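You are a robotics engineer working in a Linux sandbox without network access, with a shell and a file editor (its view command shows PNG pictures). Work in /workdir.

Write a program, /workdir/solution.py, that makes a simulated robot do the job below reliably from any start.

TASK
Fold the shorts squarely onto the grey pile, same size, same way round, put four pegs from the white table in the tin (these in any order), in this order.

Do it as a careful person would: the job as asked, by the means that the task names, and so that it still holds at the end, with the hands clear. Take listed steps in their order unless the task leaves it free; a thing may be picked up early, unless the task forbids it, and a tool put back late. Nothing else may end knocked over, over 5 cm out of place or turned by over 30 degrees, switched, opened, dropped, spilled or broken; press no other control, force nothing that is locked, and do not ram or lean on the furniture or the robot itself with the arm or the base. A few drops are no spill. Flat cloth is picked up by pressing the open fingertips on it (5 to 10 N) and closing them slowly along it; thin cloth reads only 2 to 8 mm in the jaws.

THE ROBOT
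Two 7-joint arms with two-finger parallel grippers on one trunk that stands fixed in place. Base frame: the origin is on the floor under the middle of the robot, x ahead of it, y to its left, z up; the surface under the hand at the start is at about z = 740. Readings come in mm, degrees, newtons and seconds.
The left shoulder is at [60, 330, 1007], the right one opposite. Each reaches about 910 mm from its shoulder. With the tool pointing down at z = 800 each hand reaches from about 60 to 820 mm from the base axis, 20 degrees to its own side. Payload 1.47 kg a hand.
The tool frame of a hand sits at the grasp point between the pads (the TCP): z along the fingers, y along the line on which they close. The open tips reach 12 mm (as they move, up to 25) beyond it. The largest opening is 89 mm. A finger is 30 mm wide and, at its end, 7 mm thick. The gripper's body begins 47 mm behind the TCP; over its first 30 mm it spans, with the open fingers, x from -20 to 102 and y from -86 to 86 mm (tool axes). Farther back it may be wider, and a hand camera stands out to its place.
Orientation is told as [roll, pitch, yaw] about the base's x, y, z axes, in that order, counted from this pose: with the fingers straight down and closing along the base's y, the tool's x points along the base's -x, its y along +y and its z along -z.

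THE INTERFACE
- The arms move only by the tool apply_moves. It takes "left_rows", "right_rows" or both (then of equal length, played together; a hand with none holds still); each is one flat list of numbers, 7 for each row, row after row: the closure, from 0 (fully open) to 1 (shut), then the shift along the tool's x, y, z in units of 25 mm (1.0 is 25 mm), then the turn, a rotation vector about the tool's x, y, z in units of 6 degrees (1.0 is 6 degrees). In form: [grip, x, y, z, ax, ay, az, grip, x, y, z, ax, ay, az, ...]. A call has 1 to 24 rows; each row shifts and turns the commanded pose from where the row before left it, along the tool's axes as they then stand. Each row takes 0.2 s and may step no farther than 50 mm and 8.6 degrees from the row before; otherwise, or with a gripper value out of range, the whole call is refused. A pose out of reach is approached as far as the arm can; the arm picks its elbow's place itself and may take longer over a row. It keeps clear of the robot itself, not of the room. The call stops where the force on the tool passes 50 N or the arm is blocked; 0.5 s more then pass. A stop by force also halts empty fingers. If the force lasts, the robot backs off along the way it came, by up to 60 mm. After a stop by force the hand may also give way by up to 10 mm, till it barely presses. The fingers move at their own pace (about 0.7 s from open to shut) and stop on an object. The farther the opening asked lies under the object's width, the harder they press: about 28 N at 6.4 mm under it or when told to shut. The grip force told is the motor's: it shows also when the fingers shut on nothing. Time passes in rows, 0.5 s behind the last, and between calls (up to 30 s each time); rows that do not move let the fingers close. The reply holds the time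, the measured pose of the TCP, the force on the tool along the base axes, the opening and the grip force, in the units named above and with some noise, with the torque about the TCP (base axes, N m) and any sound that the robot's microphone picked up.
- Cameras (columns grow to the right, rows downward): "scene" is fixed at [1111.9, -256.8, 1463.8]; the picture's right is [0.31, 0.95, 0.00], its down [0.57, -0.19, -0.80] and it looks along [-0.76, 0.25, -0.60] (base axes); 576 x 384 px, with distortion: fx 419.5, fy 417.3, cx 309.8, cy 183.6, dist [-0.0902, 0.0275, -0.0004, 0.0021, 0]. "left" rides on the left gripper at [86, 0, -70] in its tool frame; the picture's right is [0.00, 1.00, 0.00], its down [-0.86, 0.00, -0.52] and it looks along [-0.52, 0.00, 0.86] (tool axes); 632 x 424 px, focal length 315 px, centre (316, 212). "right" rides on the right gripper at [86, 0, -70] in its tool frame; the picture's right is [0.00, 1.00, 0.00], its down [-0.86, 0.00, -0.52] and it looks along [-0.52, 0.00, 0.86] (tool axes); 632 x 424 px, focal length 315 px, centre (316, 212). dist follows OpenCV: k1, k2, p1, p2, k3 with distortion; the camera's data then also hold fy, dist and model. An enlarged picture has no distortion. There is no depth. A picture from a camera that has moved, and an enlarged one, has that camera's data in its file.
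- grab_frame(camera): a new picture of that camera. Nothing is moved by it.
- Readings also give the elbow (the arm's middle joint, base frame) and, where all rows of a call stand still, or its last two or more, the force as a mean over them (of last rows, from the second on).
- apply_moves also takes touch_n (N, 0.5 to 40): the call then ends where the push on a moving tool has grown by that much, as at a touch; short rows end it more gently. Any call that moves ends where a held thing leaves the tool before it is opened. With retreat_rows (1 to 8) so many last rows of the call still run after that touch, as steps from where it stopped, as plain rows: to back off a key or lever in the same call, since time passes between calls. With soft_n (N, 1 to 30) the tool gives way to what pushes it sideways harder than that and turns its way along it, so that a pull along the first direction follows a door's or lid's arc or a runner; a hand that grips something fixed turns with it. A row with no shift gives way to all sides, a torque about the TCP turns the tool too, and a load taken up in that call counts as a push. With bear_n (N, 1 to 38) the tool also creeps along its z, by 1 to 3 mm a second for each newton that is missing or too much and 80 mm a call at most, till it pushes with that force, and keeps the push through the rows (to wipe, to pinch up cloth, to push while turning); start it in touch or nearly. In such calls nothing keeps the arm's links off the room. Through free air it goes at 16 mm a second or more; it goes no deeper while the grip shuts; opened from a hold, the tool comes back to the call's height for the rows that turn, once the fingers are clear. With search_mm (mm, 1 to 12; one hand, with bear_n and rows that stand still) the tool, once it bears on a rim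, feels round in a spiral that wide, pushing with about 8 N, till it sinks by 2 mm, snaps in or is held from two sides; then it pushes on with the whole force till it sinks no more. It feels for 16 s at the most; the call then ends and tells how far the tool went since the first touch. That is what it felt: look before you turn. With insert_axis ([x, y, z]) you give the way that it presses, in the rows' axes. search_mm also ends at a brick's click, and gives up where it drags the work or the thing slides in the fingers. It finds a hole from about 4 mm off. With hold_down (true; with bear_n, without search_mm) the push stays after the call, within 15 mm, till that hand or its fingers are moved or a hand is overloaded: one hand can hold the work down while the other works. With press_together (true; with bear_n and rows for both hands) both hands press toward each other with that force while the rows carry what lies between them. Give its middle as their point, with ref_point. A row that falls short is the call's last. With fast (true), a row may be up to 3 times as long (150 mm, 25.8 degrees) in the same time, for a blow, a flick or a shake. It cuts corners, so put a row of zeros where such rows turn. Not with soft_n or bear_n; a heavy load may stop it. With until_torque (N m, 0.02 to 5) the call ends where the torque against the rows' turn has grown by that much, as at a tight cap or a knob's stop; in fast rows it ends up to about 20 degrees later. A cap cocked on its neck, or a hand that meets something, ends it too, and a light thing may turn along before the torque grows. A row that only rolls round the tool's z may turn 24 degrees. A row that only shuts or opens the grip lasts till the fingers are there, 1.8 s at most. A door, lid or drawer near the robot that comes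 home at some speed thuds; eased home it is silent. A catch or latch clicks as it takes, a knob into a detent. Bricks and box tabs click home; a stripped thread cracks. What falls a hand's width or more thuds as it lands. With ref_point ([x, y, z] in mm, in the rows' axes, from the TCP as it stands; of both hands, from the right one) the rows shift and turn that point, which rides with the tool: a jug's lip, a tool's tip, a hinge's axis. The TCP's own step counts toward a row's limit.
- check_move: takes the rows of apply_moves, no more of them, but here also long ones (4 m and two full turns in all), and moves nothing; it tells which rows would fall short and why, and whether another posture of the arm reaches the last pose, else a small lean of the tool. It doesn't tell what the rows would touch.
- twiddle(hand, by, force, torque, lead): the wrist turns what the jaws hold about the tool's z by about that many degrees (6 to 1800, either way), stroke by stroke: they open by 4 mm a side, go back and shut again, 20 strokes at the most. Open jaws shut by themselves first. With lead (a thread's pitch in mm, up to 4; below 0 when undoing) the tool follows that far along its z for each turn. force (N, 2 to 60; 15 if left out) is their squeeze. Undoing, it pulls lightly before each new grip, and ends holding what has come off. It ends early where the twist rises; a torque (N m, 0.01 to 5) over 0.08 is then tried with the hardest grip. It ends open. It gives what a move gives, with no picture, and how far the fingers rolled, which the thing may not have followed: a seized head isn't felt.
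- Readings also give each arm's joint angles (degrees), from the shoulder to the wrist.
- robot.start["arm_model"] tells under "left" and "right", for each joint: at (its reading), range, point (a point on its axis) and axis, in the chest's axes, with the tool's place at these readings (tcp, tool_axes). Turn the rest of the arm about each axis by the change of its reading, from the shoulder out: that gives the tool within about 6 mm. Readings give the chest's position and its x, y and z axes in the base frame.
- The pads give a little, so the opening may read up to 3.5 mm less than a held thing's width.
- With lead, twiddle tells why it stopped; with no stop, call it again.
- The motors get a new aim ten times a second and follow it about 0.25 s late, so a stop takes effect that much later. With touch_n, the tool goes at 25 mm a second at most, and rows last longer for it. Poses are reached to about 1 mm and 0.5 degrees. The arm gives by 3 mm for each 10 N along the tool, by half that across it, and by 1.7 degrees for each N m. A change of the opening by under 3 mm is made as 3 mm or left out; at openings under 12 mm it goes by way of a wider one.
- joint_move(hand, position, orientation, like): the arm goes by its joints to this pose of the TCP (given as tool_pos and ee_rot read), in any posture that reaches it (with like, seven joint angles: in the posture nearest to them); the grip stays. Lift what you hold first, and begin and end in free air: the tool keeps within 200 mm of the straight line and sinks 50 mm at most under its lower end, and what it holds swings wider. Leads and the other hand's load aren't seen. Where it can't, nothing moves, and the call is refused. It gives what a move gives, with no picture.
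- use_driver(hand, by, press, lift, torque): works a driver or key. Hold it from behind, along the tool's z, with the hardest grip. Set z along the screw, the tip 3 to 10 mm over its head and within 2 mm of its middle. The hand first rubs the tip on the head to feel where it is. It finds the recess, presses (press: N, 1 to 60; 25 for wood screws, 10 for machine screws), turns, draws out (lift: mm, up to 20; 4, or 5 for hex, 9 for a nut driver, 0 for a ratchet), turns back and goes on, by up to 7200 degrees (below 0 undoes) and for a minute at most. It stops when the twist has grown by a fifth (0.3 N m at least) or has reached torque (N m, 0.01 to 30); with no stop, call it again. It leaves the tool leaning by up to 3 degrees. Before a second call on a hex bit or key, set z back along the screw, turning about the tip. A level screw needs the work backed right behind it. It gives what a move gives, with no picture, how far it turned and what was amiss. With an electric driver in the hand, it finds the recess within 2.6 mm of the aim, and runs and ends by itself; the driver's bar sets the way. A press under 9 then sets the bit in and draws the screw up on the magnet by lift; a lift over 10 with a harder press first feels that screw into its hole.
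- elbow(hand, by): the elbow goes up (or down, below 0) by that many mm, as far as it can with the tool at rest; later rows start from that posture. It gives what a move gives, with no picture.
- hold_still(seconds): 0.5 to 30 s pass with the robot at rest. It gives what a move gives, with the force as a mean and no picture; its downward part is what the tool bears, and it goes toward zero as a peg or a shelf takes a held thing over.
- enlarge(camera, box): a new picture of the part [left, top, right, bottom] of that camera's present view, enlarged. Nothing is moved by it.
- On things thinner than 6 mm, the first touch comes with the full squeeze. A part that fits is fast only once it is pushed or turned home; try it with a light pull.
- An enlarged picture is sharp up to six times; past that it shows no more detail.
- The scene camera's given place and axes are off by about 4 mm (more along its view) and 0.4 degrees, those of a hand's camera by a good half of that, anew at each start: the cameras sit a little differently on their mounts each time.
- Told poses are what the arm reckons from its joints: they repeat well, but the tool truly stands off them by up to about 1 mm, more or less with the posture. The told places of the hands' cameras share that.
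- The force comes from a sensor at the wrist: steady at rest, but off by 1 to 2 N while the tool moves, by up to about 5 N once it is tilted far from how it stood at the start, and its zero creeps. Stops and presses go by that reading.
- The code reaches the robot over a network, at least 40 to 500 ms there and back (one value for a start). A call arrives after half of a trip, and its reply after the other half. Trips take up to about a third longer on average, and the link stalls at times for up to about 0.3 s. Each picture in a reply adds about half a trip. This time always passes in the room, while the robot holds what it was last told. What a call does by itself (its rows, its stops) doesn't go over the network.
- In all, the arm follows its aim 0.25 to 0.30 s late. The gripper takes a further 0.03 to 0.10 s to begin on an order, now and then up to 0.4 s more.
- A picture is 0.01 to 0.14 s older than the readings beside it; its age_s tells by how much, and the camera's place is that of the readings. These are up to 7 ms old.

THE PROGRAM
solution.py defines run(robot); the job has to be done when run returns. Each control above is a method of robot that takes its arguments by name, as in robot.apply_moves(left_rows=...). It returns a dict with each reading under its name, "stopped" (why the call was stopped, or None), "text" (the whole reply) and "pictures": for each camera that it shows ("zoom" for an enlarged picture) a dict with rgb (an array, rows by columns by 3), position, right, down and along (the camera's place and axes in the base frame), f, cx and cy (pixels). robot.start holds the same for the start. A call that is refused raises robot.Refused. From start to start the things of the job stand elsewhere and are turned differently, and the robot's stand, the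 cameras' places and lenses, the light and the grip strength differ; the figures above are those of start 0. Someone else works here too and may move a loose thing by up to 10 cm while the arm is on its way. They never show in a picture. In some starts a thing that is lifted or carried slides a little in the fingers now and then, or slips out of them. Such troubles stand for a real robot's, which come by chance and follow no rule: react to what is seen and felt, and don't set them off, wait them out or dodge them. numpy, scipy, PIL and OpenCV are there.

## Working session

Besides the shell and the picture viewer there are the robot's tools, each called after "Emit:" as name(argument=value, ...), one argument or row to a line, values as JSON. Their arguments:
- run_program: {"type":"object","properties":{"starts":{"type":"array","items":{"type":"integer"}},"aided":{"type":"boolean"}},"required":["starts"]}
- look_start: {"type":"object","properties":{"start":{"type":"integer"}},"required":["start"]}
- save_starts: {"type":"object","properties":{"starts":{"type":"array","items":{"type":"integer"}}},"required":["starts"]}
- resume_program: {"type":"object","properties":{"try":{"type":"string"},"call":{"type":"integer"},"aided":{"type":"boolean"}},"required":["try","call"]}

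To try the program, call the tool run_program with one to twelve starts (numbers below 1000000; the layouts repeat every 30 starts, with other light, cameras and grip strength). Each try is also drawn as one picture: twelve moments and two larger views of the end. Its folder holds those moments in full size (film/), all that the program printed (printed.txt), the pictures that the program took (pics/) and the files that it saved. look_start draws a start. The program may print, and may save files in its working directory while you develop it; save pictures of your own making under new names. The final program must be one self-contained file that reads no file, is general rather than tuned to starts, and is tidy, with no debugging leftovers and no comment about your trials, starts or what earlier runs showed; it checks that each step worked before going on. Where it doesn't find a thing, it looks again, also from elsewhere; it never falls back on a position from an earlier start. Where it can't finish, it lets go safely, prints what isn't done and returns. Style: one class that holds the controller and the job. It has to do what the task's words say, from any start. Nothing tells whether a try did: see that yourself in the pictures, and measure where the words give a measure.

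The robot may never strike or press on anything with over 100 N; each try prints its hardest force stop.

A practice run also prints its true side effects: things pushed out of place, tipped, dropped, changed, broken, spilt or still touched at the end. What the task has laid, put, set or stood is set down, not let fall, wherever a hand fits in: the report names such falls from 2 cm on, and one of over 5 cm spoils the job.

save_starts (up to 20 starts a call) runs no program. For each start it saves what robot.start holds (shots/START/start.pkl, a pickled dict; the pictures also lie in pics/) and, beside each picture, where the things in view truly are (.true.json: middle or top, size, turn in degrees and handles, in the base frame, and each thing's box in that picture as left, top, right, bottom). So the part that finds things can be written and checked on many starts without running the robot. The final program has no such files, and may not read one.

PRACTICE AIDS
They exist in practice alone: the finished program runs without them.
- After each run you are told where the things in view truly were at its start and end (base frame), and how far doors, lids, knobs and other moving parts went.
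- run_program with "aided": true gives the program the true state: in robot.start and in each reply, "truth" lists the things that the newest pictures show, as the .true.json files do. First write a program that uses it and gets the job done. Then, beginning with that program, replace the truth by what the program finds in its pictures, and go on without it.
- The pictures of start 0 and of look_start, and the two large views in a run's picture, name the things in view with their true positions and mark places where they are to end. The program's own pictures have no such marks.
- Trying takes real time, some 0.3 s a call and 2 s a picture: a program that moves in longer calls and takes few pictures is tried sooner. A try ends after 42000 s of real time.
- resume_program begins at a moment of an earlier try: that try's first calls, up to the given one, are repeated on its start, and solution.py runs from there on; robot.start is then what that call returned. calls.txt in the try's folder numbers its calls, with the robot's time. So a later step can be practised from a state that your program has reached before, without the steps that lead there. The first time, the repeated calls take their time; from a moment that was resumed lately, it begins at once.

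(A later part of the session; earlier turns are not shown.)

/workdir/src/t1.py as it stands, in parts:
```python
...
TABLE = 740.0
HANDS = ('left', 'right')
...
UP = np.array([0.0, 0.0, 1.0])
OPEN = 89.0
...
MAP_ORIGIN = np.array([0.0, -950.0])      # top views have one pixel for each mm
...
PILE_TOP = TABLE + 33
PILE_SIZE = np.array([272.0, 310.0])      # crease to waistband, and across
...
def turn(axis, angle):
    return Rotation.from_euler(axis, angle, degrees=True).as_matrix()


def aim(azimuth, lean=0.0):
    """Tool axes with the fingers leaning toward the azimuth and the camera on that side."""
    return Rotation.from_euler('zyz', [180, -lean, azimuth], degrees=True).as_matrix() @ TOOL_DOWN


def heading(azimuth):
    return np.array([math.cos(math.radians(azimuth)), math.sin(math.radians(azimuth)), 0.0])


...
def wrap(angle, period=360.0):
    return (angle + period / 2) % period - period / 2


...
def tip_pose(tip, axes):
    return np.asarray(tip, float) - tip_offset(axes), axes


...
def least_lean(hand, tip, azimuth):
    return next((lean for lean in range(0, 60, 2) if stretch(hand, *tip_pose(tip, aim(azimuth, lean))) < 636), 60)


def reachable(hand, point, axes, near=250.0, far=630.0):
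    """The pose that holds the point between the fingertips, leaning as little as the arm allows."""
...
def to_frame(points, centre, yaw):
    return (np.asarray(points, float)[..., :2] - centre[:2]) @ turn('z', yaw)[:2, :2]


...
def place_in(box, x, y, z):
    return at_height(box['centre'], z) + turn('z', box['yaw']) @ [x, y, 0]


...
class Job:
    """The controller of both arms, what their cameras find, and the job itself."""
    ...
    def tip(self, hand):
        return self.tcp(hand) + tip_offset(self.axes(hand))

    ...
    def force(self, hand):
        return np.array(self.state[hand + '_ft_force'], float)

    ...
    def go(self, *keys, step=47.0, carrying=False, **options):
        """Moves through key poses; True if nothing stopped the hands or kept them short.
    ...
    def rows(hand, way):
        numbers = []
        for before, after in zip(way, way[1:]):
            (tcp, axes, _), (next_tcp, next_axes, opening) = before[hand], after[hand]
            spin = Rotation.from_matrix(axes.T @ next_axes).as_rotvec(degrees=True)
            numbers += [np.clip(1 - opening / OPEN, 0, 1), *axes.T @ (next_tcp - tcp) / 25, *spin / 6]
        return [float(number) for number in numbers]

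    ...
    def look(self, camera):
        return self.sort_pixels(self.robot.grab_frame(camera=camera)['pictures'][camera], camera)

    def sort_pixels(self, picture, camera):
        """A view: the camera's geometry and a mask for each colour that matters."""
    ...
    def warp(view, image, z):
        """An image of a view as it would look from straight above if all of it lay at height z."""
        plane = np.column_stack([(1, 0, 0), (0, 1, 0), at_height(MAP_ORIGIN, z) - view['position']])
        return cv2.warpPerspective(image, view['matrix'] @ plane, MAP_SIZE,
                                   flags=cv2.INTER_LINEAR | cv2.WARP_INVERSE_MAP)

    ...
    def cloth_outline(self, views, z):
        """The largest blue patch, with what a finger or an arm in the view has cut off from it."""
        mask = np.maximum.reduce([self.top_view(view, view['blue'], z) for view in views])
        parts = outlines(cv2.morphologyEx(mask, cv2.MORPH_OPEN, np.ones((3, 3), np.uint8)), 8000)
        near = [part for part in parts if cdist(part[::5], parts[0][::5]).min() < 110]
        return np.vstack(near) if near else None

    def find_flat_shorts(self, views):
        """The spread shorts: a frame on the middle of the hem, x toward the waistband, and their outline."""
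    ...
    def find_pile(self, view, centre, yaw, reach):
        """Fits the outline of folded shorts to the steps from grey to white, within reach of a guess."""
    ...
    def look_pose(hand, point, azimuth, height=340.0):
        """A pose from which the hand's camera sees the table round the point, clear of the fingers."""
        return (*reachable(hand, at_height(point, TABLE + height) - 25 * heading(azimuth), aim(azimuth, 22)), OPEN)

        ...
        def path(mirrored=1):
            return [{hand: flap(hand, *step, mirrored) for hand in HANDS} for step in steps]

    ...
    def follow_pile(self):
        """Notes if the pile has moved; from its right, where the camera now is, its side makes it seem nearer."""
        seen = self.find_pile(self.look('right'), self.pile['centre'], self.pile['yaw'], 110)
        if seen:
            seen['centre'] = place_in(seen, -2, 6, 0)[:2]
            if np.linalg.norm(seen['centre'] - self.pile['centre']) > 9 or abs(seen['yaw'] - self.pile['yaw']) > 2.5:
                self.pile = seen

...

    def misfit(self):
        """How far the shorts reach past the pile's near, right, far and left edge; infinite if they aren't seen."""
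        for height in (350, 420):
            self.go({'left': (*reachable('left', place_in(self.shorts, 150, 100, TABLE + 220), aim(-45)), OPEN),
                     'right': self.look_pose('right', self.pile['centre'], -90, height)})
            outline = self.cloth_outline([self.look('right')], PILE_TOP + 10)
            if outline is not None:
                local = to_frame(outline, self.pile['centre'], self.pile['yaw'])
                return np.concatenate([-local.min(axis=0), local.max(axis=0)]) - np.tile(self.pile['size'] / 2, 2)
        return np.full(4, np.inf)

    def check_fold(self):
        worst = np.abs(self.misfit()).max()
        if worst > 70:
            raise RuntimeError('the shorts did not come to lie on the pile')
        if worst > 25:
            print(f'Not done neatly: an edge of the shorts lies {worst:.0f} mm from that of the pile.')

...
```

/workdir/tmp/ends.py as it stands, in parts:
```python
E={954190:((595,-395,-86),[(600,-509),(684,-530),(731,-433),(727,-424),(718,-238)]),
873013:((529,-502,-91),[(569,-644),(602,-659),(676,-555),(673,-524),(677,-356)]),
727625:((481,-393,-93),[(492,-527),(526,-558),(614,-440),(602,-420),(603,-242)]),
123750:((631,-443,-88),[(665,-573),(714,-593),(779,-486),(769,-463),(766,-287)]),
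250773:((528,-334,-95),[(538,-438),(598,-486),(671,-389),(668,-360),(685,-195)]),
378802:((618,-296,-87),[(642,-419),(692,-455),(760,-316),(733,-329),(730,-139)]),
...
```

```bash
cd /workdir; python tmp/s.py 050 054 055 065 2>&1 | tail -70; ls runs | cut -d_ -f1 | uniq -c | awk '$1>1'
```

```text
run start   L   dist  Lw  Lc   R  Fl  Fr  Nl  Nr | hx   hy  hyaw hLw hLc | pex pey pyaw dyaw
055 754134  24  587   -5    0    5   -1   -1   -6   -4  483  322  0.2  -22   -2  -13  -12  9.6 -7.7
050 594084  24  588    0  -14    2  -13   -6    4    7  493  315  2.4  -15  -16  -18   -9  7.9 -8.4
050 142610  20  649   -5  -10   -3   -7   -3    2   -3  492  325  1.2   -4   -9   -0   -1 -0.7  1.9
050 841575  15  666   18    4   -4  -10   -1    3   -2  481  331  0.5  -17    0   -1    1 -0.4 -1.0
065 164595  15  666  -19  -13    0   -6   -5   -3   -0  496  314  1.4   -6  -10   -1   -2 -0.9 -1.8
055 856282  22  675  -14  -24   -3   -1   -3   -8  -10  483  302  2.1    0  -16    1    3  0.3  0.7
065 417982  22  675   12  -10   -8  -12    0    3    1  496  325  0.9   -3   -9   -3    2  0.6  1.9
065 671722  22  675   -0  -16    1   -6   -1   -6   -8  477  326  0.6  -15  -23    0    1  0.2  2.6
065 162194  14  685  -16    6    9  -20  -32   29   36  479  340  0.4  -38   -2    1   -1  0.6  1.4
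050 867122   2  690  -12  -25    8   -8   -1   -4   -3  495  318  0.0   -4  -13  -12  -16  8.2 -5.5
050 5301    21  701   -5   -2    1   -4   -4   -1   -2  490  318  2.2   -1   -8   -0   -1  0.1  1.0
055 240458   8  710   -4    0   -8   -1    4   -9   -8  480  330  0.5  -33    0    3    1  0.6 -0.3
055 513848   8  710  -14  -10    2    5    1   -4    0  480  326  0.5  -32   -5   -1   -1  1.2 -0.7
050 828061   1  728  -14  -12   -1    8    1   -1   -2  475  321 -0.1  -10   -4   -0   -2 -0.1  3.3
065 524199   9  733   11  -14  -10  -23  -13   16   12  485  330  0.4   -9  -22   -1    0 -0.7  1.1
065 731440  10  737    2  -11   -7  -11   -5    7    2  480  318  0.4  -16   -9   -2    3  0.3  3.3
065 911950  10  737   -3   -4    0   -7   -3   -1   -6  495  325  1.9   -2   -8   -1    2  0.4  2.4
050 962689  19  779  -16  -10    7    8    7   -6   -3  482  325  0.2  -23   -3    1   -2  0.2  3.6
065 383929  19  779    4    4    5    4    8  -13   -9  481  328  0.5  -22   -1    2    4 -0.4  3.1
065 872689  19  779    6    2   -2   -2    9   -4   -4  477  330 -0.1  -20   -5   -1    3 -0.4  3.9
050 178013  23  787   -5   -8   -7    1    0   -3   -4  488  324  1.2   -7   -4   -0   -1  0.0  1.2
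055 707453  23  787    8   -9    2   -9    0   -4   -8  478  330  0.9  -10   -5    1   -1  0.6  1.1
065 14183   23  787    9   -5    5  -17   -5    6    3  484  333  1.0  -34   -3   -6    0  0.0  1.7
065 906293  23  787    7   -6   -6  -10    2   -5  -10  483  322  0.5  -22   -2    2   -0  0.2  1.9
055 361541  11  788   -7  -16  -11  -10   -8    8   -3  493  319  0.4   -2   -7   -1    1  0.3  0.6
055 612343  13  789   12    5   -3   -7    4  -10  -11  481  326  0.0  -14   -4    3    5 -0.4 -0.8
065 672900   0  792   17    2   -9  -13    0   -6  -11  485  329  0.5  -15   -3   -1    2  0.1  1.7
050 200176  16  806    2   -8  -12  -15  -10    7    2  484  310  0.1  -17   -4   -2    1 -0.3  0.2
055 412547  17  811    9    8   -9   -5   -4   -2   -3  485  321  0.5  -33   -2   -1    5 -0.1  0.9
054 777055  25  891   12   -3  -17  -22  -11   -0   -8  487  316  2.8   -5   -0   -0   -1  0.0  0.2
054 747925  25  893   -3   -6   -6    6    4  -11   -9  479  319  3.0   -1   -2    2   -1  0.4  0.0
050 723655  25  918   25    9  -20  -10    7   -0   -2  485  321  2.3   -2   -1    2    2 -0.1 -0.1
median          737   -0   -7   -3   -7   -1   -2   -3  484  324    0  -14   -4   -0    0    0    1
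std              78   11    9    7    8    7    8    9    6    7    1   11    6    5    4    3    3
      3 005
      9 006
     12 007
     10 008
     10 009
     10 010
     12 011
     12 012
     12 014
     12 015
     12 016
     12 017
     12 018
     12 020
      4 025
      5 026
     10 027
     10 035
     10 050
      2 054
     10 055
     12 065
```

View /workdir/tmp/a.png

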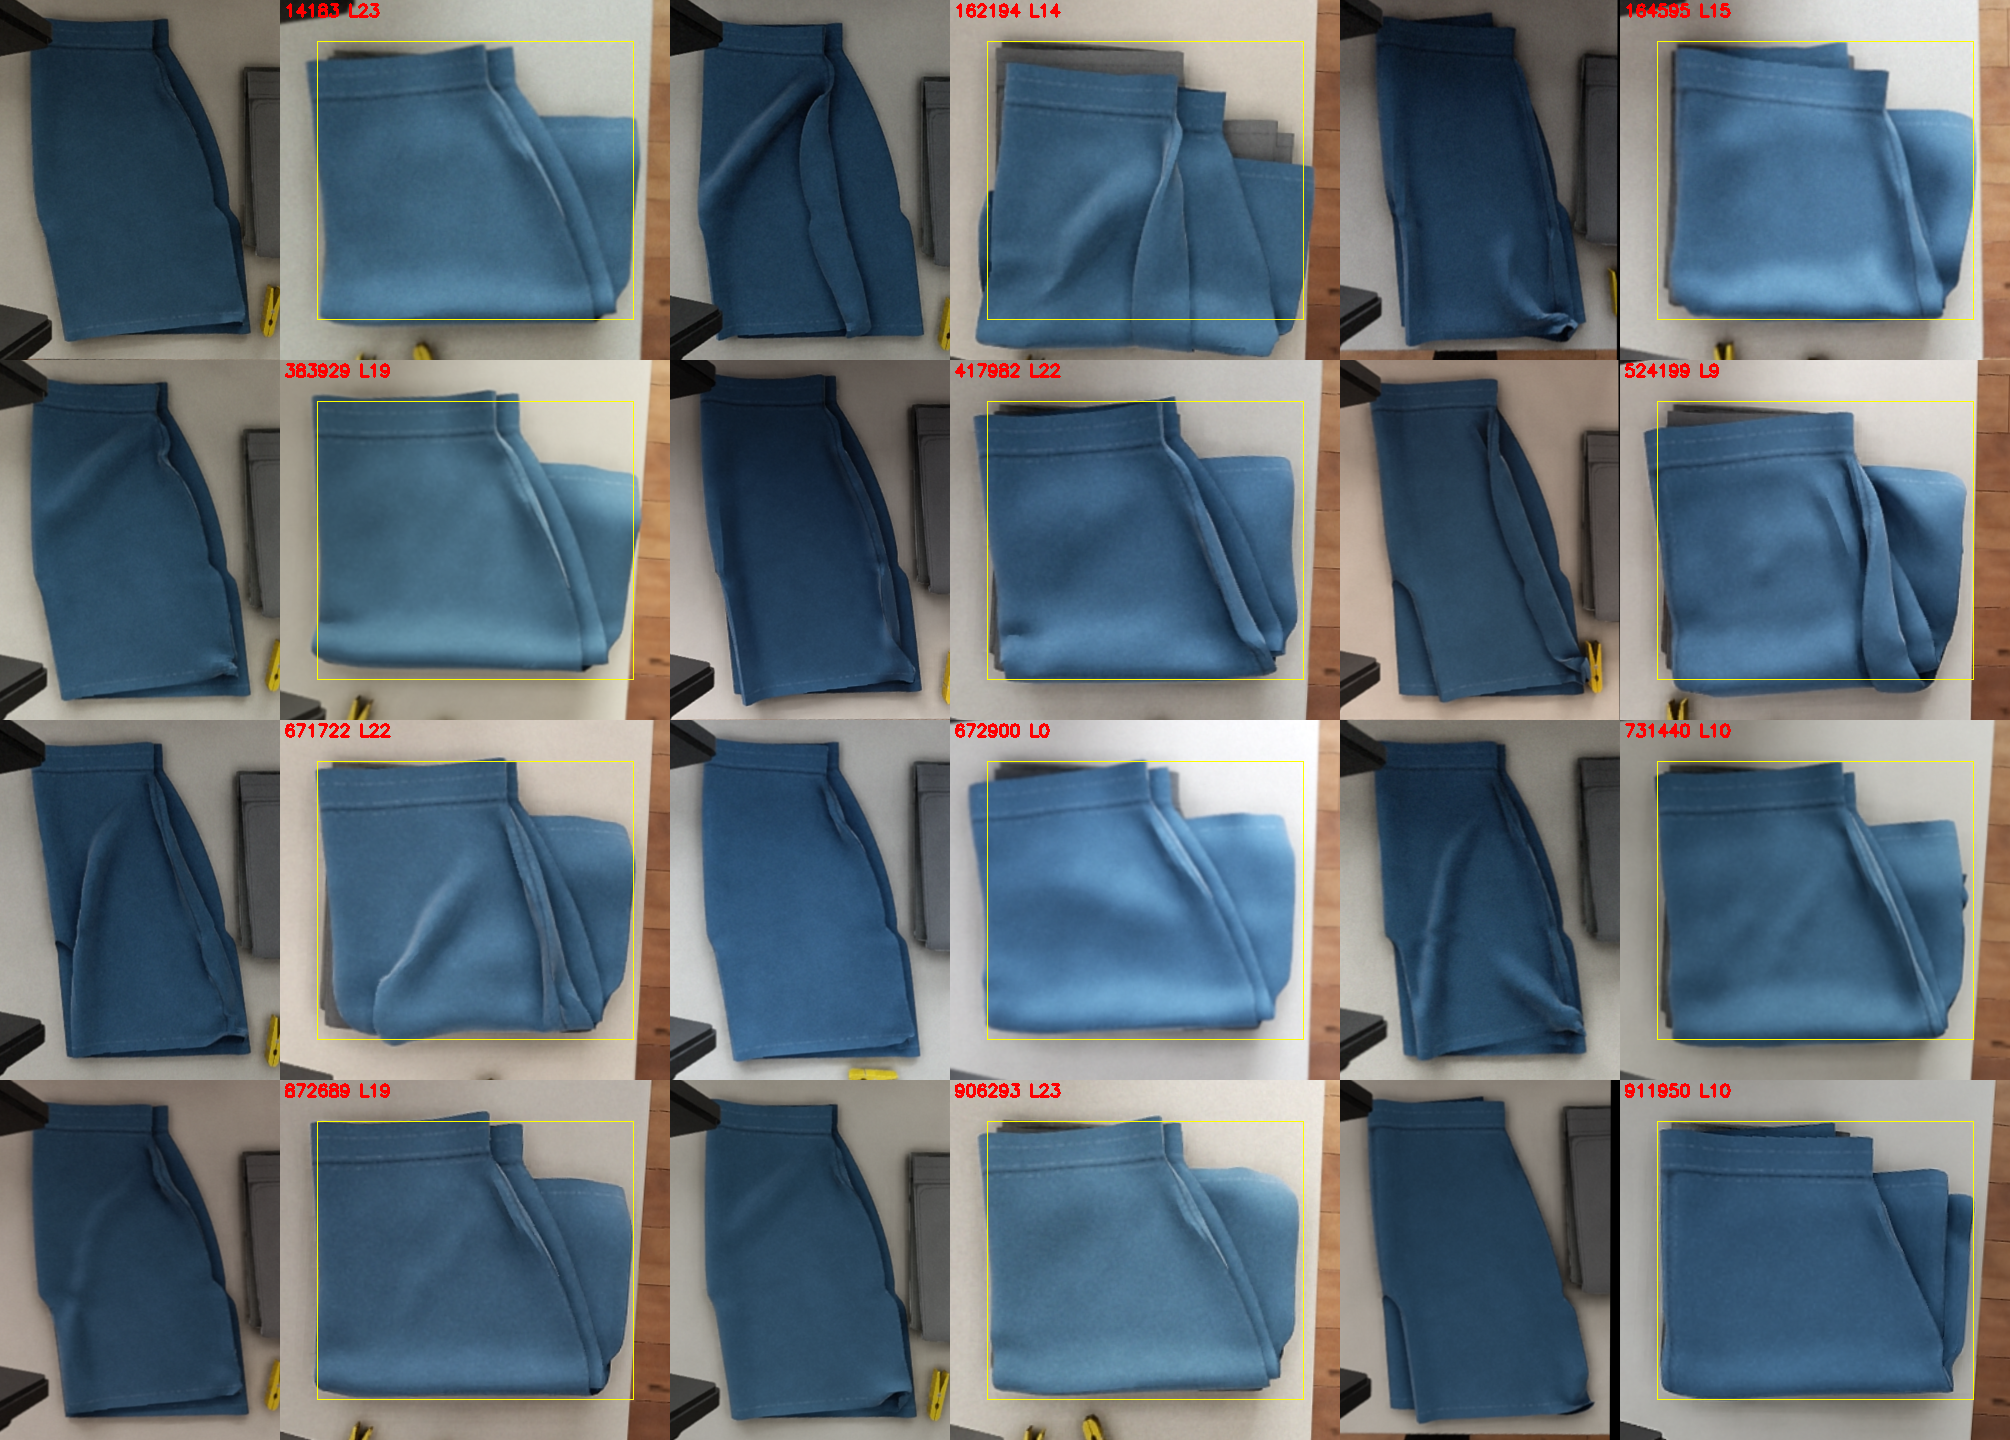

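```bash
cd /workdir; cat tmp/res.py; cat src/wrap.py; cat tmp/w.py; awk '{print $1,$2,$3,$4,$5}' runs/065_start672900/calls.txt | sed -n 30,75p; ls runs/065_start672900/pics
```

```text
# resume build: second fold from the end of the first one. usage: res.py RUNDIR "dict(...)" [source]
import sys,glob,json,cv2,numpy as np
sys.path.insert(0,'/workdir/src')
from sol import *
V=sys.argv[2]; srcf=sys.argv[3] if len(sys.argv)>3 else '/workdir/src/sol.py'
class R: start={'left_finger_gap':89,'right_finger_gap':89}
j=Job(R)
def load(f):
    p=json.load(open(f[:-3]+'json')); p['rgb']=cv2.imread(f)[...,::-1].copy(); return p
fs=sorted(glob.glob(sys.argv[1]+'/pics/*.png'))[3:]; cams=''.join(f.split('_')[-1][0] for f in fs); k=cams.index('lrrr')
S=j.find_flat_shorts([j.sort_pixels(load(fs[k-2]),'left'),j.sort_pixels(load(fs[k-1]),'right')])
dev='''
class Dev(Job):
    def rep(self,tag,cams=('scene',)):
        for c in cams: l=self.robot.grab_frame(camera=c)
        S=[t for t in l['truth'] if t['name']=='blue shorts']
        if S: print(tag,'top',S[0]['top_z'],np.array(S[0]['own_corners']).astype(int).tolist(),S[0]['neck'],[self.gap(h) for h in HANDS])
    def go(self,*keys,**k):
        if V.get('split') and len(keys)==15:
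            self.rep('over',V.get('cams',('scene',)))
            for i in range(0,15,3):
                r=Job.go(self,*keys[i:i+3],**k); self.rep('lay',V.get('cams',('scene',)))
            return r
        return Job.go(self,*keys,**k)
    def follow_pile(self):
        if V.get('split'): self.rep('carried')
        Job.follow_pile(self)
    def run(self):
        self.opening={h:24.0 for h in HANDS}
        self.shorts={'centre':np.array(%r),'yaw':%r}
        middle=place_in(self.shorts,240,V.get('draw',0)-150,0); half=self.measure_for_pile(middle)
        self.fold_onto_pile(self.measure_for_pile(middle) if self.nudge_pile(half) else half)
        print(self.misfit().round()); self.rep('end')
V=%s
'''%(S['centre'].tolist(),S['yaw'],V)
open('/workdir/solution.py','w').write(open(srcf).read()+dev+'\nVAR={}\n'+open('/workdir/src/wrap.py').read())
s=''.join(l.split()[3][0] for l in open(sys.argv[1]+'/calls.txt')); print('resume at',s.index('ajjagg')+1)

# ======== development wrapper
import pickle, time, traceback
class Proxy:
    def __init__(s, r):
        s.r=r; s.start=r.start; s.Refused=r.Refused; s.f=open('log.txt','w'); s.n=0; s.tag=''
    def log(s,*a): print(*a,file=s.f,flush=True)
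    def __getattr__(s,name):
        fn=getattr(s.r,name)
        def call(**kw):
            s.n+=1
            who='>'.join(f.name for f in traceback.extract_stack()[:-1] if 'solution' in f.filename and f.name not in ('run','go','look','swing','travel','<listcomp>','<dictcomp>','inner'))[-40:]
            try: l=fn(**kw)
            except s.Refused as e: s.log(f'[{s.n}] {who} REFUSED',e); raise
            if name=='grab_frame':
                pickle.dump((l['pictures'][kw['camera']],l.get('truth'),s.last.get(kw['camera']+'_finger_gap') if hasattr(s,'last') and isinstance(s.last,dict) else 89),open(f"{who.split('>')[-1]}_{kw['camera']}_{s.n}.pkl",'wb'))
                s.log(f'[{s.n}] {who} pic',kw['camera'])
                for S in l.get('truth') or []:
                    if S['name']=='blue shorts': s.log('      T shorts',np.array(S['own_corners']).astype(int).tolist(),S['neck'],S['top_z'])
                    elif S['name'] in('tin','peg','folded grey shorts'): s.log('      T',S['name'][:6],S['centre'],S['yaw'],S['tilt'])
                return l
            if 'left_tool_pos' not in l: s.log(f'[{s.n}] {who} {name}',l['text'][:300]); return l
            s.last=l
            hs=[h for h in HANDS if h+'_rows' in kw or kw.get('hand')==h]
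            def tip(h):
                R=Rotation.from_euler('xyz',l[h+'_ee_rot'],degrees=True).as_matrix()@TOOL_DOWN
                return np.round(np.array(l[h+'_tool_pos'])+tip_offset(R)).astype(int).tolist()
            s.log(f"[{s.n}] {who} {'JM ' if name=='joint_move' else ''}t={l['time']:.1f}",(l['stopped'] or '')[:90],*[f"| {h[0]} {tip(h)} f={np.round(l[h+'_ft_force']).astype(int).tolist()} gap={l[h+'_finger_gap']} q={np.round(l[h+'_joint angles']).astype(int).tolist()}".replace(', ',',') for h in hs],*[f'!! {k[:11]}: {str(v)[:120]}' for k,v in l.items() if 'reach' in k or 'sound' in k or 'heard' in k])
            return l
        return call
    last=None
def brief(v):
    if isinstance(v,dict): return {k:brief(x) for k,x in v.items() if k not in('outline',)}
    if isinstance(v,(list,tuple)): return [brief(x) for x in v]
    if isinstance(v,np.ndarray): return np.round(v,1).tolist()
    return round(float(v),1) if isinstance(v,(float,np.floating)) else v
def traced(cls,names):
    for n in names:
        if not hasattr(cls,n): continue
        def mk(n,f):
            def inner(self,*a,**k):
                r=f(self,*a,**k); self.robot.log('   =',n,brief(r)); return r
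            return inner
        setattr(cls,n,mk(n,getattr(cls,n)))
def run(robot):
    p=Proxy(robot); st,v=VAR.get(tuple(robot.start['left_tool_pos'][:2]),(None,{})); p.log('start',st,v)
    cls=type('D',(Dev if 'Dev' in globals() else Job,),{'V':v})
    traced(cls,['find_flat_shorts','find_tin','find_pile','corner_grip','side_grip','touches_tin','measure_for_pile','loose_pegs','misfit','pick_peg','set_down','take_crease'])
    cls(p).run()
# measures aided resumes that end with misfit(): first fold and final fold against the true pile
import sys,glob,json,pickle,cv2,numpy as np
sys.path.insert(0,'/workdir/src')
from sol import *
class R: start={'left_finger_gap':89,'right_finger_gap':89}
j=Job(R); rows=[]; half=np.array([139,158.5])
def crop(p,v,c,yaw,z,w,h):
    im=j.warp(v,p['rgb'],z); Rm=turn('z',yaw)[:2,:2]
    A=Rm@np.array([[0,-1],[-1,0.]]); b=c-MAP_ORIGIN-A@[w/2,h/2]
    return cv2.warpAffine(im,np.c_[A,b],(w,h),flags=cv2.INTER_LINEAR|cv2.WARP_INVERSE_MAP)[...,::-1].copy()
for d in sorted(sum((glob.glob(f'runs/{a}_*') for a in sys.argv[1:]),[])):
    p,T,_=pickle.load(open(sorted(glob.glob(d+'/misfit_right*.pkl'))[-1],'rb'))
    G=[t for t in T if t['name']=='folded grey shorts']; S=[t for t in T if t['name']=='blue shorts'][0]
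    if not G: G=[t for f in glob.glob(d+'/*.pkl') for t in pickle.load(open(f,'rb'))[1] or [] if t['name']=='folded grey shorts']
    G=max(G,key=lambda t:t['centre'][2]); c,yaw=np.array(G['centre'][:2]),G['yaw']+90
    v=j.sort_pixels(p,'right'); o=to_frame(j.cloth_outline([v],PILE_TOP+10),c,yaw)
    print(d[5:],'n,r,f,l',(np.concatenate([-o.min(0),o.max(0)])-np.tile(half,2)).round(),'size',(np.ptp(o,axis=0)-2*half).round(),'top',S['top_z'],to_frame(S['own_corners'],c,yaw).round().astype(int).tolist(),to_frame(S['neck'],c,yaw).round())
    t=crop(p,v,c,yaw,PILE_TOP+10,390,360); cv2.rectangle(t,(195-158,180-139),(195+158,180+139),(0,255,255),1); cv2.putText(t,d[5:],(4,16),0,0.55,(0,0,255),2)
    p=pickle.load(open(sorted(glob.glob(d+'/measure_for_pile_left*.pkl'))[-1],'rb'))[0]; v=j.sort_pixels(p,'left'); o=j.cloth_outline([v],TABLE+10)
    rows.append(np.hstack([cv2.resize(crop(p,v,(o.min(0)+o.max(0))/2,0,TABLE+12,420,540),(280,360)),t]))
while len(rows)%2: rows.append(rows[0]*0)
cv2.imwrite('tmp/a.png',np.vstack([np.hstack(rows[i:i+2]) for i in range(0,len(rows),2)]))
30 56.5 s apply_moves 
31 58.9 s apply_moves 
32 60.3 s apply_moves 
33 64.5 s apply_moves 
34 70.7 s apply_moves 
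35 73.9 s apply_moves 
36 76.2 s joint_move 
37 78.8 s joint_move 
38 80.2 s apply_moves 
39 80.3 s grab_frame 
40 80.5 s grab_frame 
41 83.1 s apply_moves 
42 84.2 s apply_moves 
43 85.6 s apply_moves 
44 95.2 s apply_moves 
45 98.4 s apply_moves 
46 101.4 s apply_moves 
47 101.7 s grab_frame 
48 104.5 s apply_moves 
49 108.1 s apply_moves 
50 111.1 s apply_moves 
51 112.8 s apply_moves 
52 114.2 s apply_moves 
53 115.8 s apply_moves 
54 117.1 s apply_moves 
55 118.5 s apply_moves 
56 120.2 s apply_moves 
57 122.8 s apply_moves 
58 122.9 s grab_frame 
59 125.4 s joint_move 
60 126.2 s apply_moves 
61 126.3 s grab_frame 
62 128.5 s joint_move 
63 131.2 s joint_move 
64 132.0 s apply_moves 
65 132.1 s grab_frame 
66 134.1 s joint_move 
67 134.9 s apply_moves 
68 135.0 s grab_frame 
69 136.5 s apply_moves 
70 138.1 s apply_moves 
71 139.7 s apply_moves 
72 141.2 s apply_moves 
73 145.1 s apply_moves 
74 146.2 s apply_moves 
75 147.2 s apply_moves 
000_left.json
000_left.png
000_right.json
000_right.png
000_scene.json
000_scene.png
005_left.json
005_left.png
006_right.json
006_right.png
008_left.json
008_left.png
030_left.json
030_left.png
031_right.json
031_right.png
051_left.json
051_left.png
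052_right.json
052_right.png
062_right.json
062_right.png
076_right.json
076_right.png
079_left.json
079_left.png
084_right.json
084_right.png
087_right.json
087_right.png
104_left.json
104_left.png
111_left.json
111_left.png
120_left.json
120_left.png
127_left.json
127_left.png
136_left.json
136_left.png
144_left.json
144_left.png
153_left.json
153_left.png
159_left.json
159_left.png
167_left.json
167_left.png
168_left.json
168_left.png
```

```bash
cd /workdir; cp src/t1.py src/t1_stroke.py; cp src/sol.py src/t1.py
python - <<'E'
s=open('/workdir/src/t1.py').read()
old=s[s.index("    def misfit(self):"):s.index("    def check_fold(self):")]
new='''    def laid_outline(self):
        """The outline of the shorts in the frame of the pile that they lie on."""
        for height in (350, 420):
            self.go({'left': (*reachable('left', place_in(self.shorts, 150, 100, TABLE + 220), aim(-45)), OPEN),
                     'right': self.look_pose('right', self.pile['centre'], -90, height)})
            outline = self.cloth_outline([self.look('right')], PILE_TOP + 10)
            if outline is not None:
                return to_frame(outline, self.pile['centre'], self.pile['yaw'])
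        raise RuntimeError('the shorts were not seen on the pile')

    def misfit(self):
        local = self.laid_outline()
        return np.concatenate([-local.min(axis=0), local.max(axis=0)]) - np.tile(self.pile['size'] / 2, 2)

    def draw_waistband(self, point, shift, twist):
        """Presses two fingertips on the waistband and moves it over the layers below."""
        yaw, opening = self.pile['yaw'], V.get('opening', 80.0)
        begin, end = (place_in(self.pile, *spot, PILE_TOP) for spot in (point, point + shift))
        lean = least_lean('right', end + 30 * UP, yaw)

        def over(spot, height, turned):
            return {'right': (*tip_pose(spot + height * UP, aim(yaw + turned, lean)), opening)}

        self.go(over(begin, 110, 0), over(begin, 32, 0))
        self.go(over(begin, 0, 0), step=4, touch_n=V.get('force', 3))
        height = self.tip('right')[2] - PILE_TOP + V.get('dz', 0)
        print('touch', height, self.force('right'))
        self.go(over(end, height, twist), step=4, **V.get('opt', {}))
        print('end', self.tip('right')[2] - PILE_TOP, self.force('right'))
        self.go(over(end, 40, twist), over(end, 110, twist), step=20)

'''
s=s.replace(old,new)
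open('/workdir/src/t1.py','w').write(s)
E
cat > tmp/t.py <<'E'
# resume build: repair on the pile. usage: t.py RUNDIR "dict(...)" [source]
import sys,glob,json,cv2,numpy as np
sys.path.insert(0,'/workdir/src'); sys.path.insert(0,'/workdir/tmp')
from sol import *
from ends import E
V=sys.argv[2]; srcf=sys.argv[3] if len(sys.argv)>3 else '/workdir/src/t1.py'
class R: start={'left_finger_gap':89,'right_finger_gap':89}
j=Job(R)
def load(f):
    p=json.load(open(f[:-3]+'json')); p['rgb']=cv2.imread(f)[...,::-1].copy(); return p
fs=sorted(glob.glob(sys.argv[1]+'/pics/*.png'))[3:]; cams=''.join(f.split('_')[-1][0] for f in fs); k=cams.index('lrrr')
S=j.find_flat_shorts([j.sort_pixels(load(fs[k-2]),'left'),j.sort_pixels(load(fs[k-1]),'right')])
(x,y,a),_=E[int(sys.argv[1].split('start')[1])]
j.pile=j.find_pile(j.sort_pixels(load(fs[k+1]),'right'),np.array([x,y]),a+90,130)
j.look=lambda c:j.sort_pixels(load(fs[k+2]),'right'); j.follow_pile()
dev='''
class Dev(Job):
    def show(self):
        o=self.laid_outline()
        l,r=(o[np.argmax(o@heading(s)[:2])] for s in (45,-15))
        print('n,r,f,l',(np.concatenate([-o.min(0),o.max(0)])-np.tile(self.pile['size']/2,2)).round(),'waist',l.round(),r.round())
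        return o,l,r
    def run(self):
        self.opening={h:OPEN for h in HANDS}
        self.shorts={'centre':np.array(%r),'yaw':%r}
        self.pile={'centre':np.array(%r),'yaw':%r,'size':PILE_SIZE}
        if 'moves' not in V: return self.check_fold()
        o,l,r=self.show()
        for part,inset,shift,twist in V['moves']:
            self.draw_waistband(l+(r-l)*part-[inset,0],np.array(shift,float),twist)
            o,l,r=self.show()
V=%s
'''%(S['centre'].tolist(),S['yaw'],j.pile['centre'].tolist(),float(j.pile['yaw']),V)
open('/workdir/solution.py','w').write(open(srcf).read()+dev+'\nVAR={}\n'+open('/workdir/src/wrap.py').read())
s=''.join(l.split()[3][0] for l in open(sys.argv[1]+'/calls.txt')); i=s.index('ajjagg')+6; i=s.index('g',i)+1; print('resume at',s.index('g',i), 'pile',j.pile['centre'],j.pile['yaw'],(x,y,a+90))
E
cat > tmp/tv.py <<'E'
# shows every laid_outline picture of aided resumes against the true pile
import sys,glob,json,pickle,cv2,numpy as np
sys.path.insert(0,'/workdir/src')
from sol import *
class R: start={'left_finger_gap':89,'right_finger_gap':89}
j=Job(R); rows=[]; half=np.array([139,158.5])
def crop(p,v,c,yaw,z,w,h):
    im=j.warp(v,p['rgb'],z); Rm=turn('z',yaw)[:2,:2]
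    A=Rm@np.array([[0,-1],[-1,0.]]); b=c-MAP_ORIGIN-A@[w/2,h/2]
    return cv2.warpAffine(im,np.c_[A,b],(w,h),flags=cv2.INTER_LINEAR|cv2.WARP_INVERSE_MAP)[...,::-1].copy()
for d in sorted(sum((glob.glob(f'runs/{a}_*') for a in sys.argv[1:]),[])):
  for f in sorted(glob.glob(d+'/laid_outline_right*.pkl'),key=lambda f:int(f.split('_')[-1][:-4])):
    p,T,_=pickle.load(open(f,'rb'))
    G=[t for t in T if t['name']=='folded grey shorts']; S=[t for t in T if t['name']=='blue shorts'][0]
    if not G:
        sys.path.insert(0,'/workdir/tmp'); from ends import E
        (x,y,a),_=E[int(d.split('start')[1])]; G=[{'centre':[x,y,0],'yaw':a}]
    G=max(G,key=lambda t:t['centre'][2]); c,yaw=np.array(G['centre'][:2]),G['yaw']+90
    v=j.sort_pixels(p,'right'); o=to_frame(j.cloth_outline([v],PILE_TOP+10),c,yaw)
    print(d[5:],'pile',G['centre'],G['yaw'],'n,r,f,l',(np.concatenate([-o.min(0),o.max(0)])-np.tile(half,2)).round(),'size',(np.ptp(o,axis=0)-2*half).round(),'top',S['top_z'],to_frame(S['own_corners'],c,yaw).round().astype(int).tolist(),to_frame(S['neck'],c,yaw).round())
    t=crop(p,v,c,yaw,PILE_TOP+10,390,360); cv2.rectangle(t,(195-158,180-139),(195+158,180+139),(0,255,255),1); cv2.putText(t,d[5:],(4,16),0,0.55,(0,0,255),2)
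    rows.append(t)
n=min(4,len(rows))
while len(rows)%n: rows.append(rows[0]*0)
cv2.imwrite('tmp/a.png',np.vstack([np.hstack(rows[i:i+n]) for i in range(0,len(rows),n)]))
E
python tmp/t.py runs/065_start672900 "dict(moves=[(0.5,25,(6,-14),-3)])"
```

```text
resume at 57 pile [ 630 -441] 2.1 (631, -443, 2)
```

Emit:
resume_program(
  try="065_start672900",
  call=57,
  aided=true,
)

```text
start 672900: the program ran to its end; ended at 137 s after 8 calls; force stops 0; side effects: none; picture: runs/080_start672900/film.png
truly, at the start (base frame, mm): blue shorts middle [563.0, 20.0, 742.0], its own corners (two of the hem, then the upper outer ends) [[325.0, 338.0, 745.0], [325.0, -297.0, 745.0], [805.0, -178.0, 746.0], [804.0, 215.0, 750.0]], the middle of its top edge [805.0, 20.0, 742.0], 100% lying open; peg middle [298.0, -219.0, 748.0], turned -94.0 degrees; peg tin top [560.0, 377.0, 744.0], turned -90.0 degrees; peg middle [404.0, 363.0, 748.0], turned 18.0 degrees; peg middle [357.0, -441.0, 748.0], turned -148.0 degrees; peg middle [393.0, 434.0, 748.0], turned -116.0 degrees; tin middle [560.0, 377.0, 763.0], turned -90.0 degrees
truly, at the end (base frame, mm): blue shorts middle [618.0, -421.0, 782.0], its own corners (two of the hem, then the upper outer ends) [[685.0, -568.0, 773.0], [718.0, -588.0, 752.0], [766.0, -464.0, 775.0], [766.0, -442.0, 795.0]], the middle of its top edge [735.0, -272.0, 769.0], 31% lying open; peg middle [298.0, -219.0, 748.0], turned -94.0 degrees; peg tin top [559.0, 407.0, 744.0], turned -90.0 degrees; peg middle [404.0, 366.0, 748.0], turned 13.0 degrees; peg middle [357.0, -441.0, 748.0], turned -148.0 degrees; peg middle [393.0, 434.0, 748.0], turned -116.0 degrees; folded grey shorts middle [631.0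, -443.0, 764.0], turned -88.0 degrees; folded grey shorts middle [637.0, -437.0, 748.0], turned -91.0 degrees; tin middle [559.0, 407.0, 762.0], turned -90.0 degrees
n,r,f,l [-4. -2.  4. 17.] waist [115. 171.] [140.  -1.]
touch 1.599861130434988 [-0.2 -0.6  1.2]
end 0.5998611304349879 [0.1 0.2 0.8]
n,r,f,l [-4. -2.  4. 17.] waist [115. 170.] [140.  -3.]
```

```bash
cd /workdir; cat runs/080_start672900/log.txt | cut -c1-220; sed -i "s/self.go(over(begin, 0, 0), step=4, touch_n=V.get('force', 3))/self.go(over(begin, -14, 0), step=4, touch_n=V.get('force', 3))/; s/self.go(over(begin, 110, 0), over(begin, 32, 0))/self.go(over(begin, 110, 0), over(begin, 20, 0))/" src/t1.py; python tmp/t.py runs/065_start672900 "dict(moves=[(0.5,25,(6,-14),-3)])"
```

```text
start None {}
[1] show>laid_outline t=123.6  | l [484,128,957] f=[0,0,0] gap=88.9 q=[20,0,5,115,0,66,-20] | r [630,-405,1083] f=[0,0,0] gap=88.9 q=[-7,21,11,69,-26,92,94]
[2] show>laid_outline pic right
      T shorts [[685, -568, 773], [718, -588, 752], [766, -464, 775], [766, -440, 797]] [735.0, -271.0, 769.0] 802.0
      T peg [298.0, -219.0, 748.0] -94.0 0
      T peg [404.0, 366.0, 748.0] 13.0 0
      T peg [357.0, -441.0, 748.0] -148.0 0
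      T peg [393.0, 434.0, 748.0] -116.0 0
      T folded [631.0, -443.0, 764.0] -88.0 0
      T folded [637.0, -437.0, 748.0] -91.0 0
      T tin [559.0, 407.0, 762.0] -90.0 0
[3] draw_waistband t=127.4  | r [731,-354,804] f=[0,0,0] gap=79.4 q=[-19,52,28,68,-25,66,8]
[4] draw_waistband t=129.7  | r [730,-352,775] f=[0,-1,1] gap=80.1 q=[-19,54,28,69,-25,63,8]
[5] draw_waistband t=131.1  | r [736,-365,774] f=[0,0,1] gap=79.4 q=[-19,56,26,66,-24,64,9]
[6] draw_waistband t=133.0  | r [736,-366,883] f=[0,0,0] gap=79.4 q=[-18,50,27,58,-21,77,7]
[7] show>laid_outline t=136.5  | l [483,128,957] f=[0,0,0] gap=88.9 q=[20,-1,5,115,0,65,-19] | r [630,-405,1083] f=[0,0,0] gap=88.9 q=[-8,21,13,69,-26,92,94]
[8] show>laid_outline pic right
      T shorts [[685, -568, 773], [718, -588, 752], [766, -464, 775], [766, -442, 795]] [735.0, -272.0, 769.0] 802.0
      T peg [298.0, -219.0, 748.0] -94.0 0
      T peg [404.0, 366.0, 748.0] 13.0 0
      T peg [357.0, -441.0, 748.0] -148.0 0
      T peg [393.0, 434.0, 748.0] -116.0 0
      T folded [631.0, -443.0, 764.0] -88.0 0
      T folded [637.0, -437.0, 748.0] -91.0 0
      T tin [559.0, 407.0, 762.0] -90.0 0
resume at 57 pile [ 630 -441] 2.1 (631, -443, 2)
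```

Emit:
resume_program(
  try="065_start672900",
  call=57,
  aided=true,
)

```text
start 672900: the program ran to its end; ended at 138 s after 8 calls; force stops 0; side effects: none; picture: runs/081_start672900/film.png
truly, at the start (base frame, mm): blue shorts middle [563.0, 20.0, 742.0], its own corners (two of the hem, then the upper outer ends) [[325.0, 338.0, 745.0], [325.0, -297.0, 745.0], [805.0, -178.0, 746.0], [804.0, 215.0, 750.0]], the middle of its top edge [805.0, 20.0, 742.0], 100% lying open; peg middle [298.0, -219.0, 748.0], turned -94.0 degrees; peg tin top [560.0, 377.0, 744.0], turned -90.0 degrees; peg middle [404.0, 363.0, 748.0], turned 18.0 degrees; peg middle [357.0, -441.0, 748.0], turned -148.0 degrees; peg middle [393.0, 434.0, 748.0], turned -116.0 degrees; tin middle [560.0, 377.0, 763.0], turned -90.0 degrees
truly, at the end (base frame, mm): blue shorts middle [618.0, -422.0, 782.0], its own corners (two of the hem, then the upper outer ends) [[685.0, -568.0, 773.0], [718.0, -588.0, 753.0], [766.0, -464.0, 775.0], [766.0, -446.0, 793.0]], the middle of its top edge [736.0, -273.0, 768.0], 31% lying open; peg middle [298.0, -219.0, 748.0], turned -94.0 degrees; peg tin top [559.0, 407.0, 744.0], turned -90.0 degrees; peg middle [404.0, 366.0, 748.0], turned 13.0 degrees; peg middle [357.0, -441.0, 748.0], turned -148.0 degrees; peg middle [393.0, 434.0, 748.0], turned -116.0 degrees; folded grey shorts middle [631.0, -443.0, 764.0], turned -88.0 degrees; folded grey shorts middle [637.0, -437.0, 748.0], turned -91.0 degrees; tin middle [559.0, 407.0, 762.0], turned -90.0 degrees
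n,r,f,l [-4. -2.  4. 17.] waist [115. 171.] [140.  -1.]
touch -1.700176946674901 [ 0.1 -0.3  2.2]
end -2.702678791874746 [-0.6  0.8  2.5]
n,r,f,l [-3. -3.  3. 14.] waist [116. 168.] [139.  -9.]
```

```bash
cd /workdir; python tmp/t.py runs/065_start672900 "dict(force=6,opt=dict(bear_n=7),moves=[(0.5,25,(6,-14),-3),(0.3,25,(8,-8),0)])"
```

```text
resume at 57 pile [ 630 -441] 2.1 (631, -443, 2)
```

Emit:
resume_program(
  try="065_start672900",
  call=57,
  aided=true,
)

```text
start 672900: the program ran to its end; ended at 150 s after 14 calls; force stops 0; side effects: none; picture: runs/082_start672900/film.png
truly, at the start (base frame, mm): blue shorts middle [563.0, 20.0, 742.0], its own corners (two of the hem, then the upper outer ends) [[325.0, 338.0, 745.0], [325.0, -297.0, 745.0], [805.0, -178.0, 746.0], [804.0, 215.0, 750.0]], the middle of its top edge [805.0, 20.0, 742.0], 100% lying open; peg middle [298.0, -219.0, 748.0], turned -94.0 degrees; peg tin top [560.0, 377.0, 744.0], turned -90.0 degrees; peg middle [404.0, 363.0, 748.0], turned 18.0 degrees; peg middle [357.0, -441.0, 748.0], turned -148.0 degrees; peg middle [393.0, 434.0, 748.0], turned -116.0 degrees; tin middle [560.0, 377.0, 763.0], turned -90.0 degrees
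truly, at the end (base frame, mm): blue shorts middle [620.0, -422.0, 782.0], its own corners (two of the hem, then the upper outer ends) [[685.0, -568.0, 773.0], [718.0, -588.0, 752.0], [767.0, -465.0, 774.0], [770.0, -448.0, 792.0]], the middle of its top edge [740.0, -275.0, 771.0], 31% lying open; peg middle [298.0, -219.0, 748.0], turned -94.0 degrees; peg tin top [559.0, 407.0, 744.0], turned -90.0 degrees; peg middle [404.0, 366.0, 748.0], turned 13.0 degrees; peg middle [357.0, -441.0, 748.0], turned -148.0 degrees; peg middle [393.0, 434.0, 748.0], turned -116.0 degrees; folded grey shorts middle [631.0, -443.0, 764.0], turned -88.0 degrees; folded grey shorts middle [637.0, -437.0, 748.0], turned -91.0 degrees; tin middle [559.0, 407.0, 762.0], turned -90.0 degrees
n,r,f,l [-4. -2.  4. 17.] waist [115. 171.] [140.  -1.]
touch -2.5012498159331926 [-0.5 -0.3  2.8]
end -4.501249815933193 [-1.3  2.3  5.3]
n,r,f,l [-5. -3.  4. 12.] waist [119. 166.] [140.  -8.]
touch -2.200365092469042 [-0.1 -0.2  3.1]
end -4.099755866599253 [-2.   0.7  5. ]
n,r,f,l [-6. -2.  6. 11.] waist [121. 165.] [142. -10.]
```

```bash
cd /workdir; python tmp/tv.py 081 082
```

```text
081_start672900 pile [631.0, -443.0, 764.0] -88.0 n,r,f,l [-6. -8.  0. 15.] size [-5.  8.] top 802.0 [[50, -127], [82, -148], [134, -26], [135, -2]] [110. 168.]
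081_start672900 pile [631.0, -443.0, 764.0] -88.0 n,r,f,l [-5. -8. -1. 12.] size [-6.  4.] top 802.0 [[50, -127], [82, -148], [134, -26], [135, -8]] [111. 166.]
082_start672900 pile [631.0, -443.0, 764.0] -88.0 n,r,f,l [-6. -8.  0. 15.] size [-5.  8.] top 802.0 [[50, -127], [82, -148], [134, -26], [135, -2]] [110. 168.]
082_start672900 pile [631.0, -443.0, 764.0] -88.0 n,r,f,l [-7. -8.  0. 10.] size [-7.  2.] top 803.0 [[50, -127], [82, -148], [135, -27], [135, -9]] [115. 163.]
082_start672900 pile [631.0, -443.0, 764.0] -88.0 n,r,f,l [-8. -8.  2. 10.] size [-6.  2.] top 804.0 [[50, -127], [82, -148], [135, -27], [139, -10]] [115. 164.]
```

View /workdir/tmp/a.png

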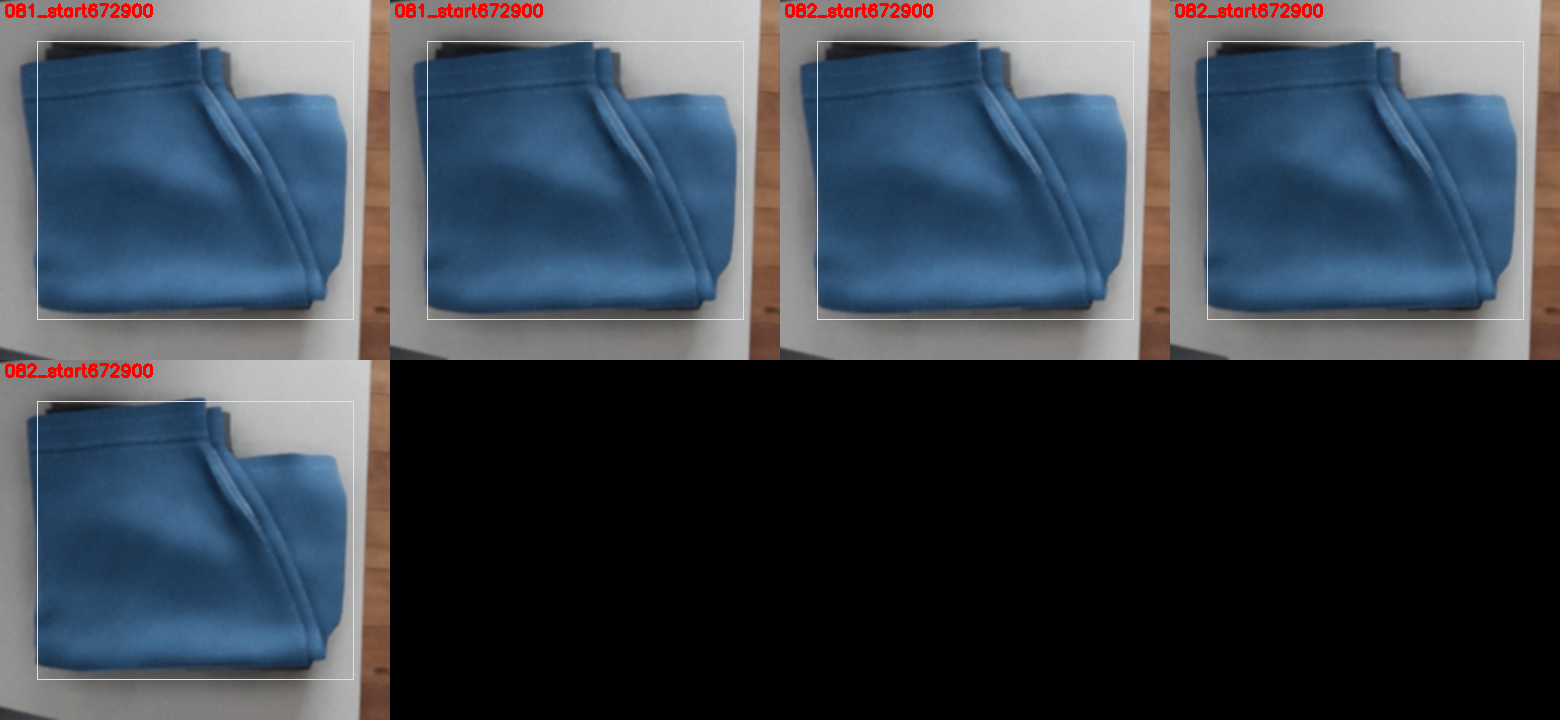

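```bash
cd /workdir; python tmp/t.py runs/065_start672900 "dict(force=6,opt=dict(bear_n=7),moves=[(0.45,25,(14,-30),-6)])"
```

```text
resume at 57 pile [ 630 -441] 2.1 (631, -443, 2)
```

Emit:
resume_program(
  try="065_start672900",
  call=57,
  aided=true,
)

```text
start 672900: the program ran to its end; ended at 138 s after 9 calls; force stops 0; side effects: none; picture: runs/083_start672900/film.png
truly, at the start (base frame, mm): blue shorts middle [563.0, 20.0, 742.0], its own corners (two of the hem, then the upper outer ends) [[325.0, 338.0, 745.0], [325.0, -297.0, 745.0], [805.0, -178.0, 746.0], [804.0, 215.0, 750.0]], the middle of its top edge [805.0, 20.0, 742.0], 100% lying open; peg middle [298.0, -219.0, 748.0], turned -94.0 degrees; peg tin top [560.0, 377.0, 744.0], turned -90.0 degrees; peg middle [404.0, 363.0, 748.0], turned 18.0 degrees; peg middle [357.0, -441.0, 748.0], turned -148.0 degrees; peg middle [393.0, 434.0, 748.0], turned -116.0 degrees; tin middle [560.0, 377.0, 763.0], turned -90.0 degrees
truly, at the end (base frame, mm): blue shorts middle [622.0, -424.0, 782.0], its own corners (two of the hem, then the upper outer ends) [[685.0, -568.0, 773.0], [718.0, -588.0, 753.0], [768.0, -471.0, 773.0], [769.0, -458.0, 793.0]], the middle of its top edge [745.0, -281.0, 771.0], 31% lying open; peg middle [298.0, -219.0, 748.0], turned -94.0 degrees; peg tin top [559.0, 407.0, 744.0], turned -90.0 degrees; peg middle [404.0, 366.0, 748.0], turned 13.0 degrees; peg middle [357.0, -441.0, 748.0], turned -148.0 degrees; peg middle [393.0, 434.0, 748.0], turned -116.0 degrees; folded grey shorts middle [631.0, -443.0, 764.0], turned -88.0 degrees; folded grey shorts middle [637.0, -437.0, 748.0], turned -91.0 degrees; tin middle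 [559.0, 407.0, 762.0], turned -90.0 degrees
n,r,f,l [-4. -2.  4. 17.] waist [115. 171.] [140.  -1.]
touch -2.4027930204783843 [-1.  -0.3  3.1]
end -5.199225024729117 [-1.2  2.7  6.3]
n,r,f,l [-7. -2.  7.  5.] waist [126. 159.] [142. -19.]
```

```bash
cd /workdir; python tmp/t.py runs/065_start524199 "dict(force=6,opt=dict(bear_n=7),moves=[(0.45,30,(30,-16),-3),(0.45,30,(15,-8),0)])"
```

```text
resume at 62 pile [ 478 -458] 0.3 (479, -458, 1)
```

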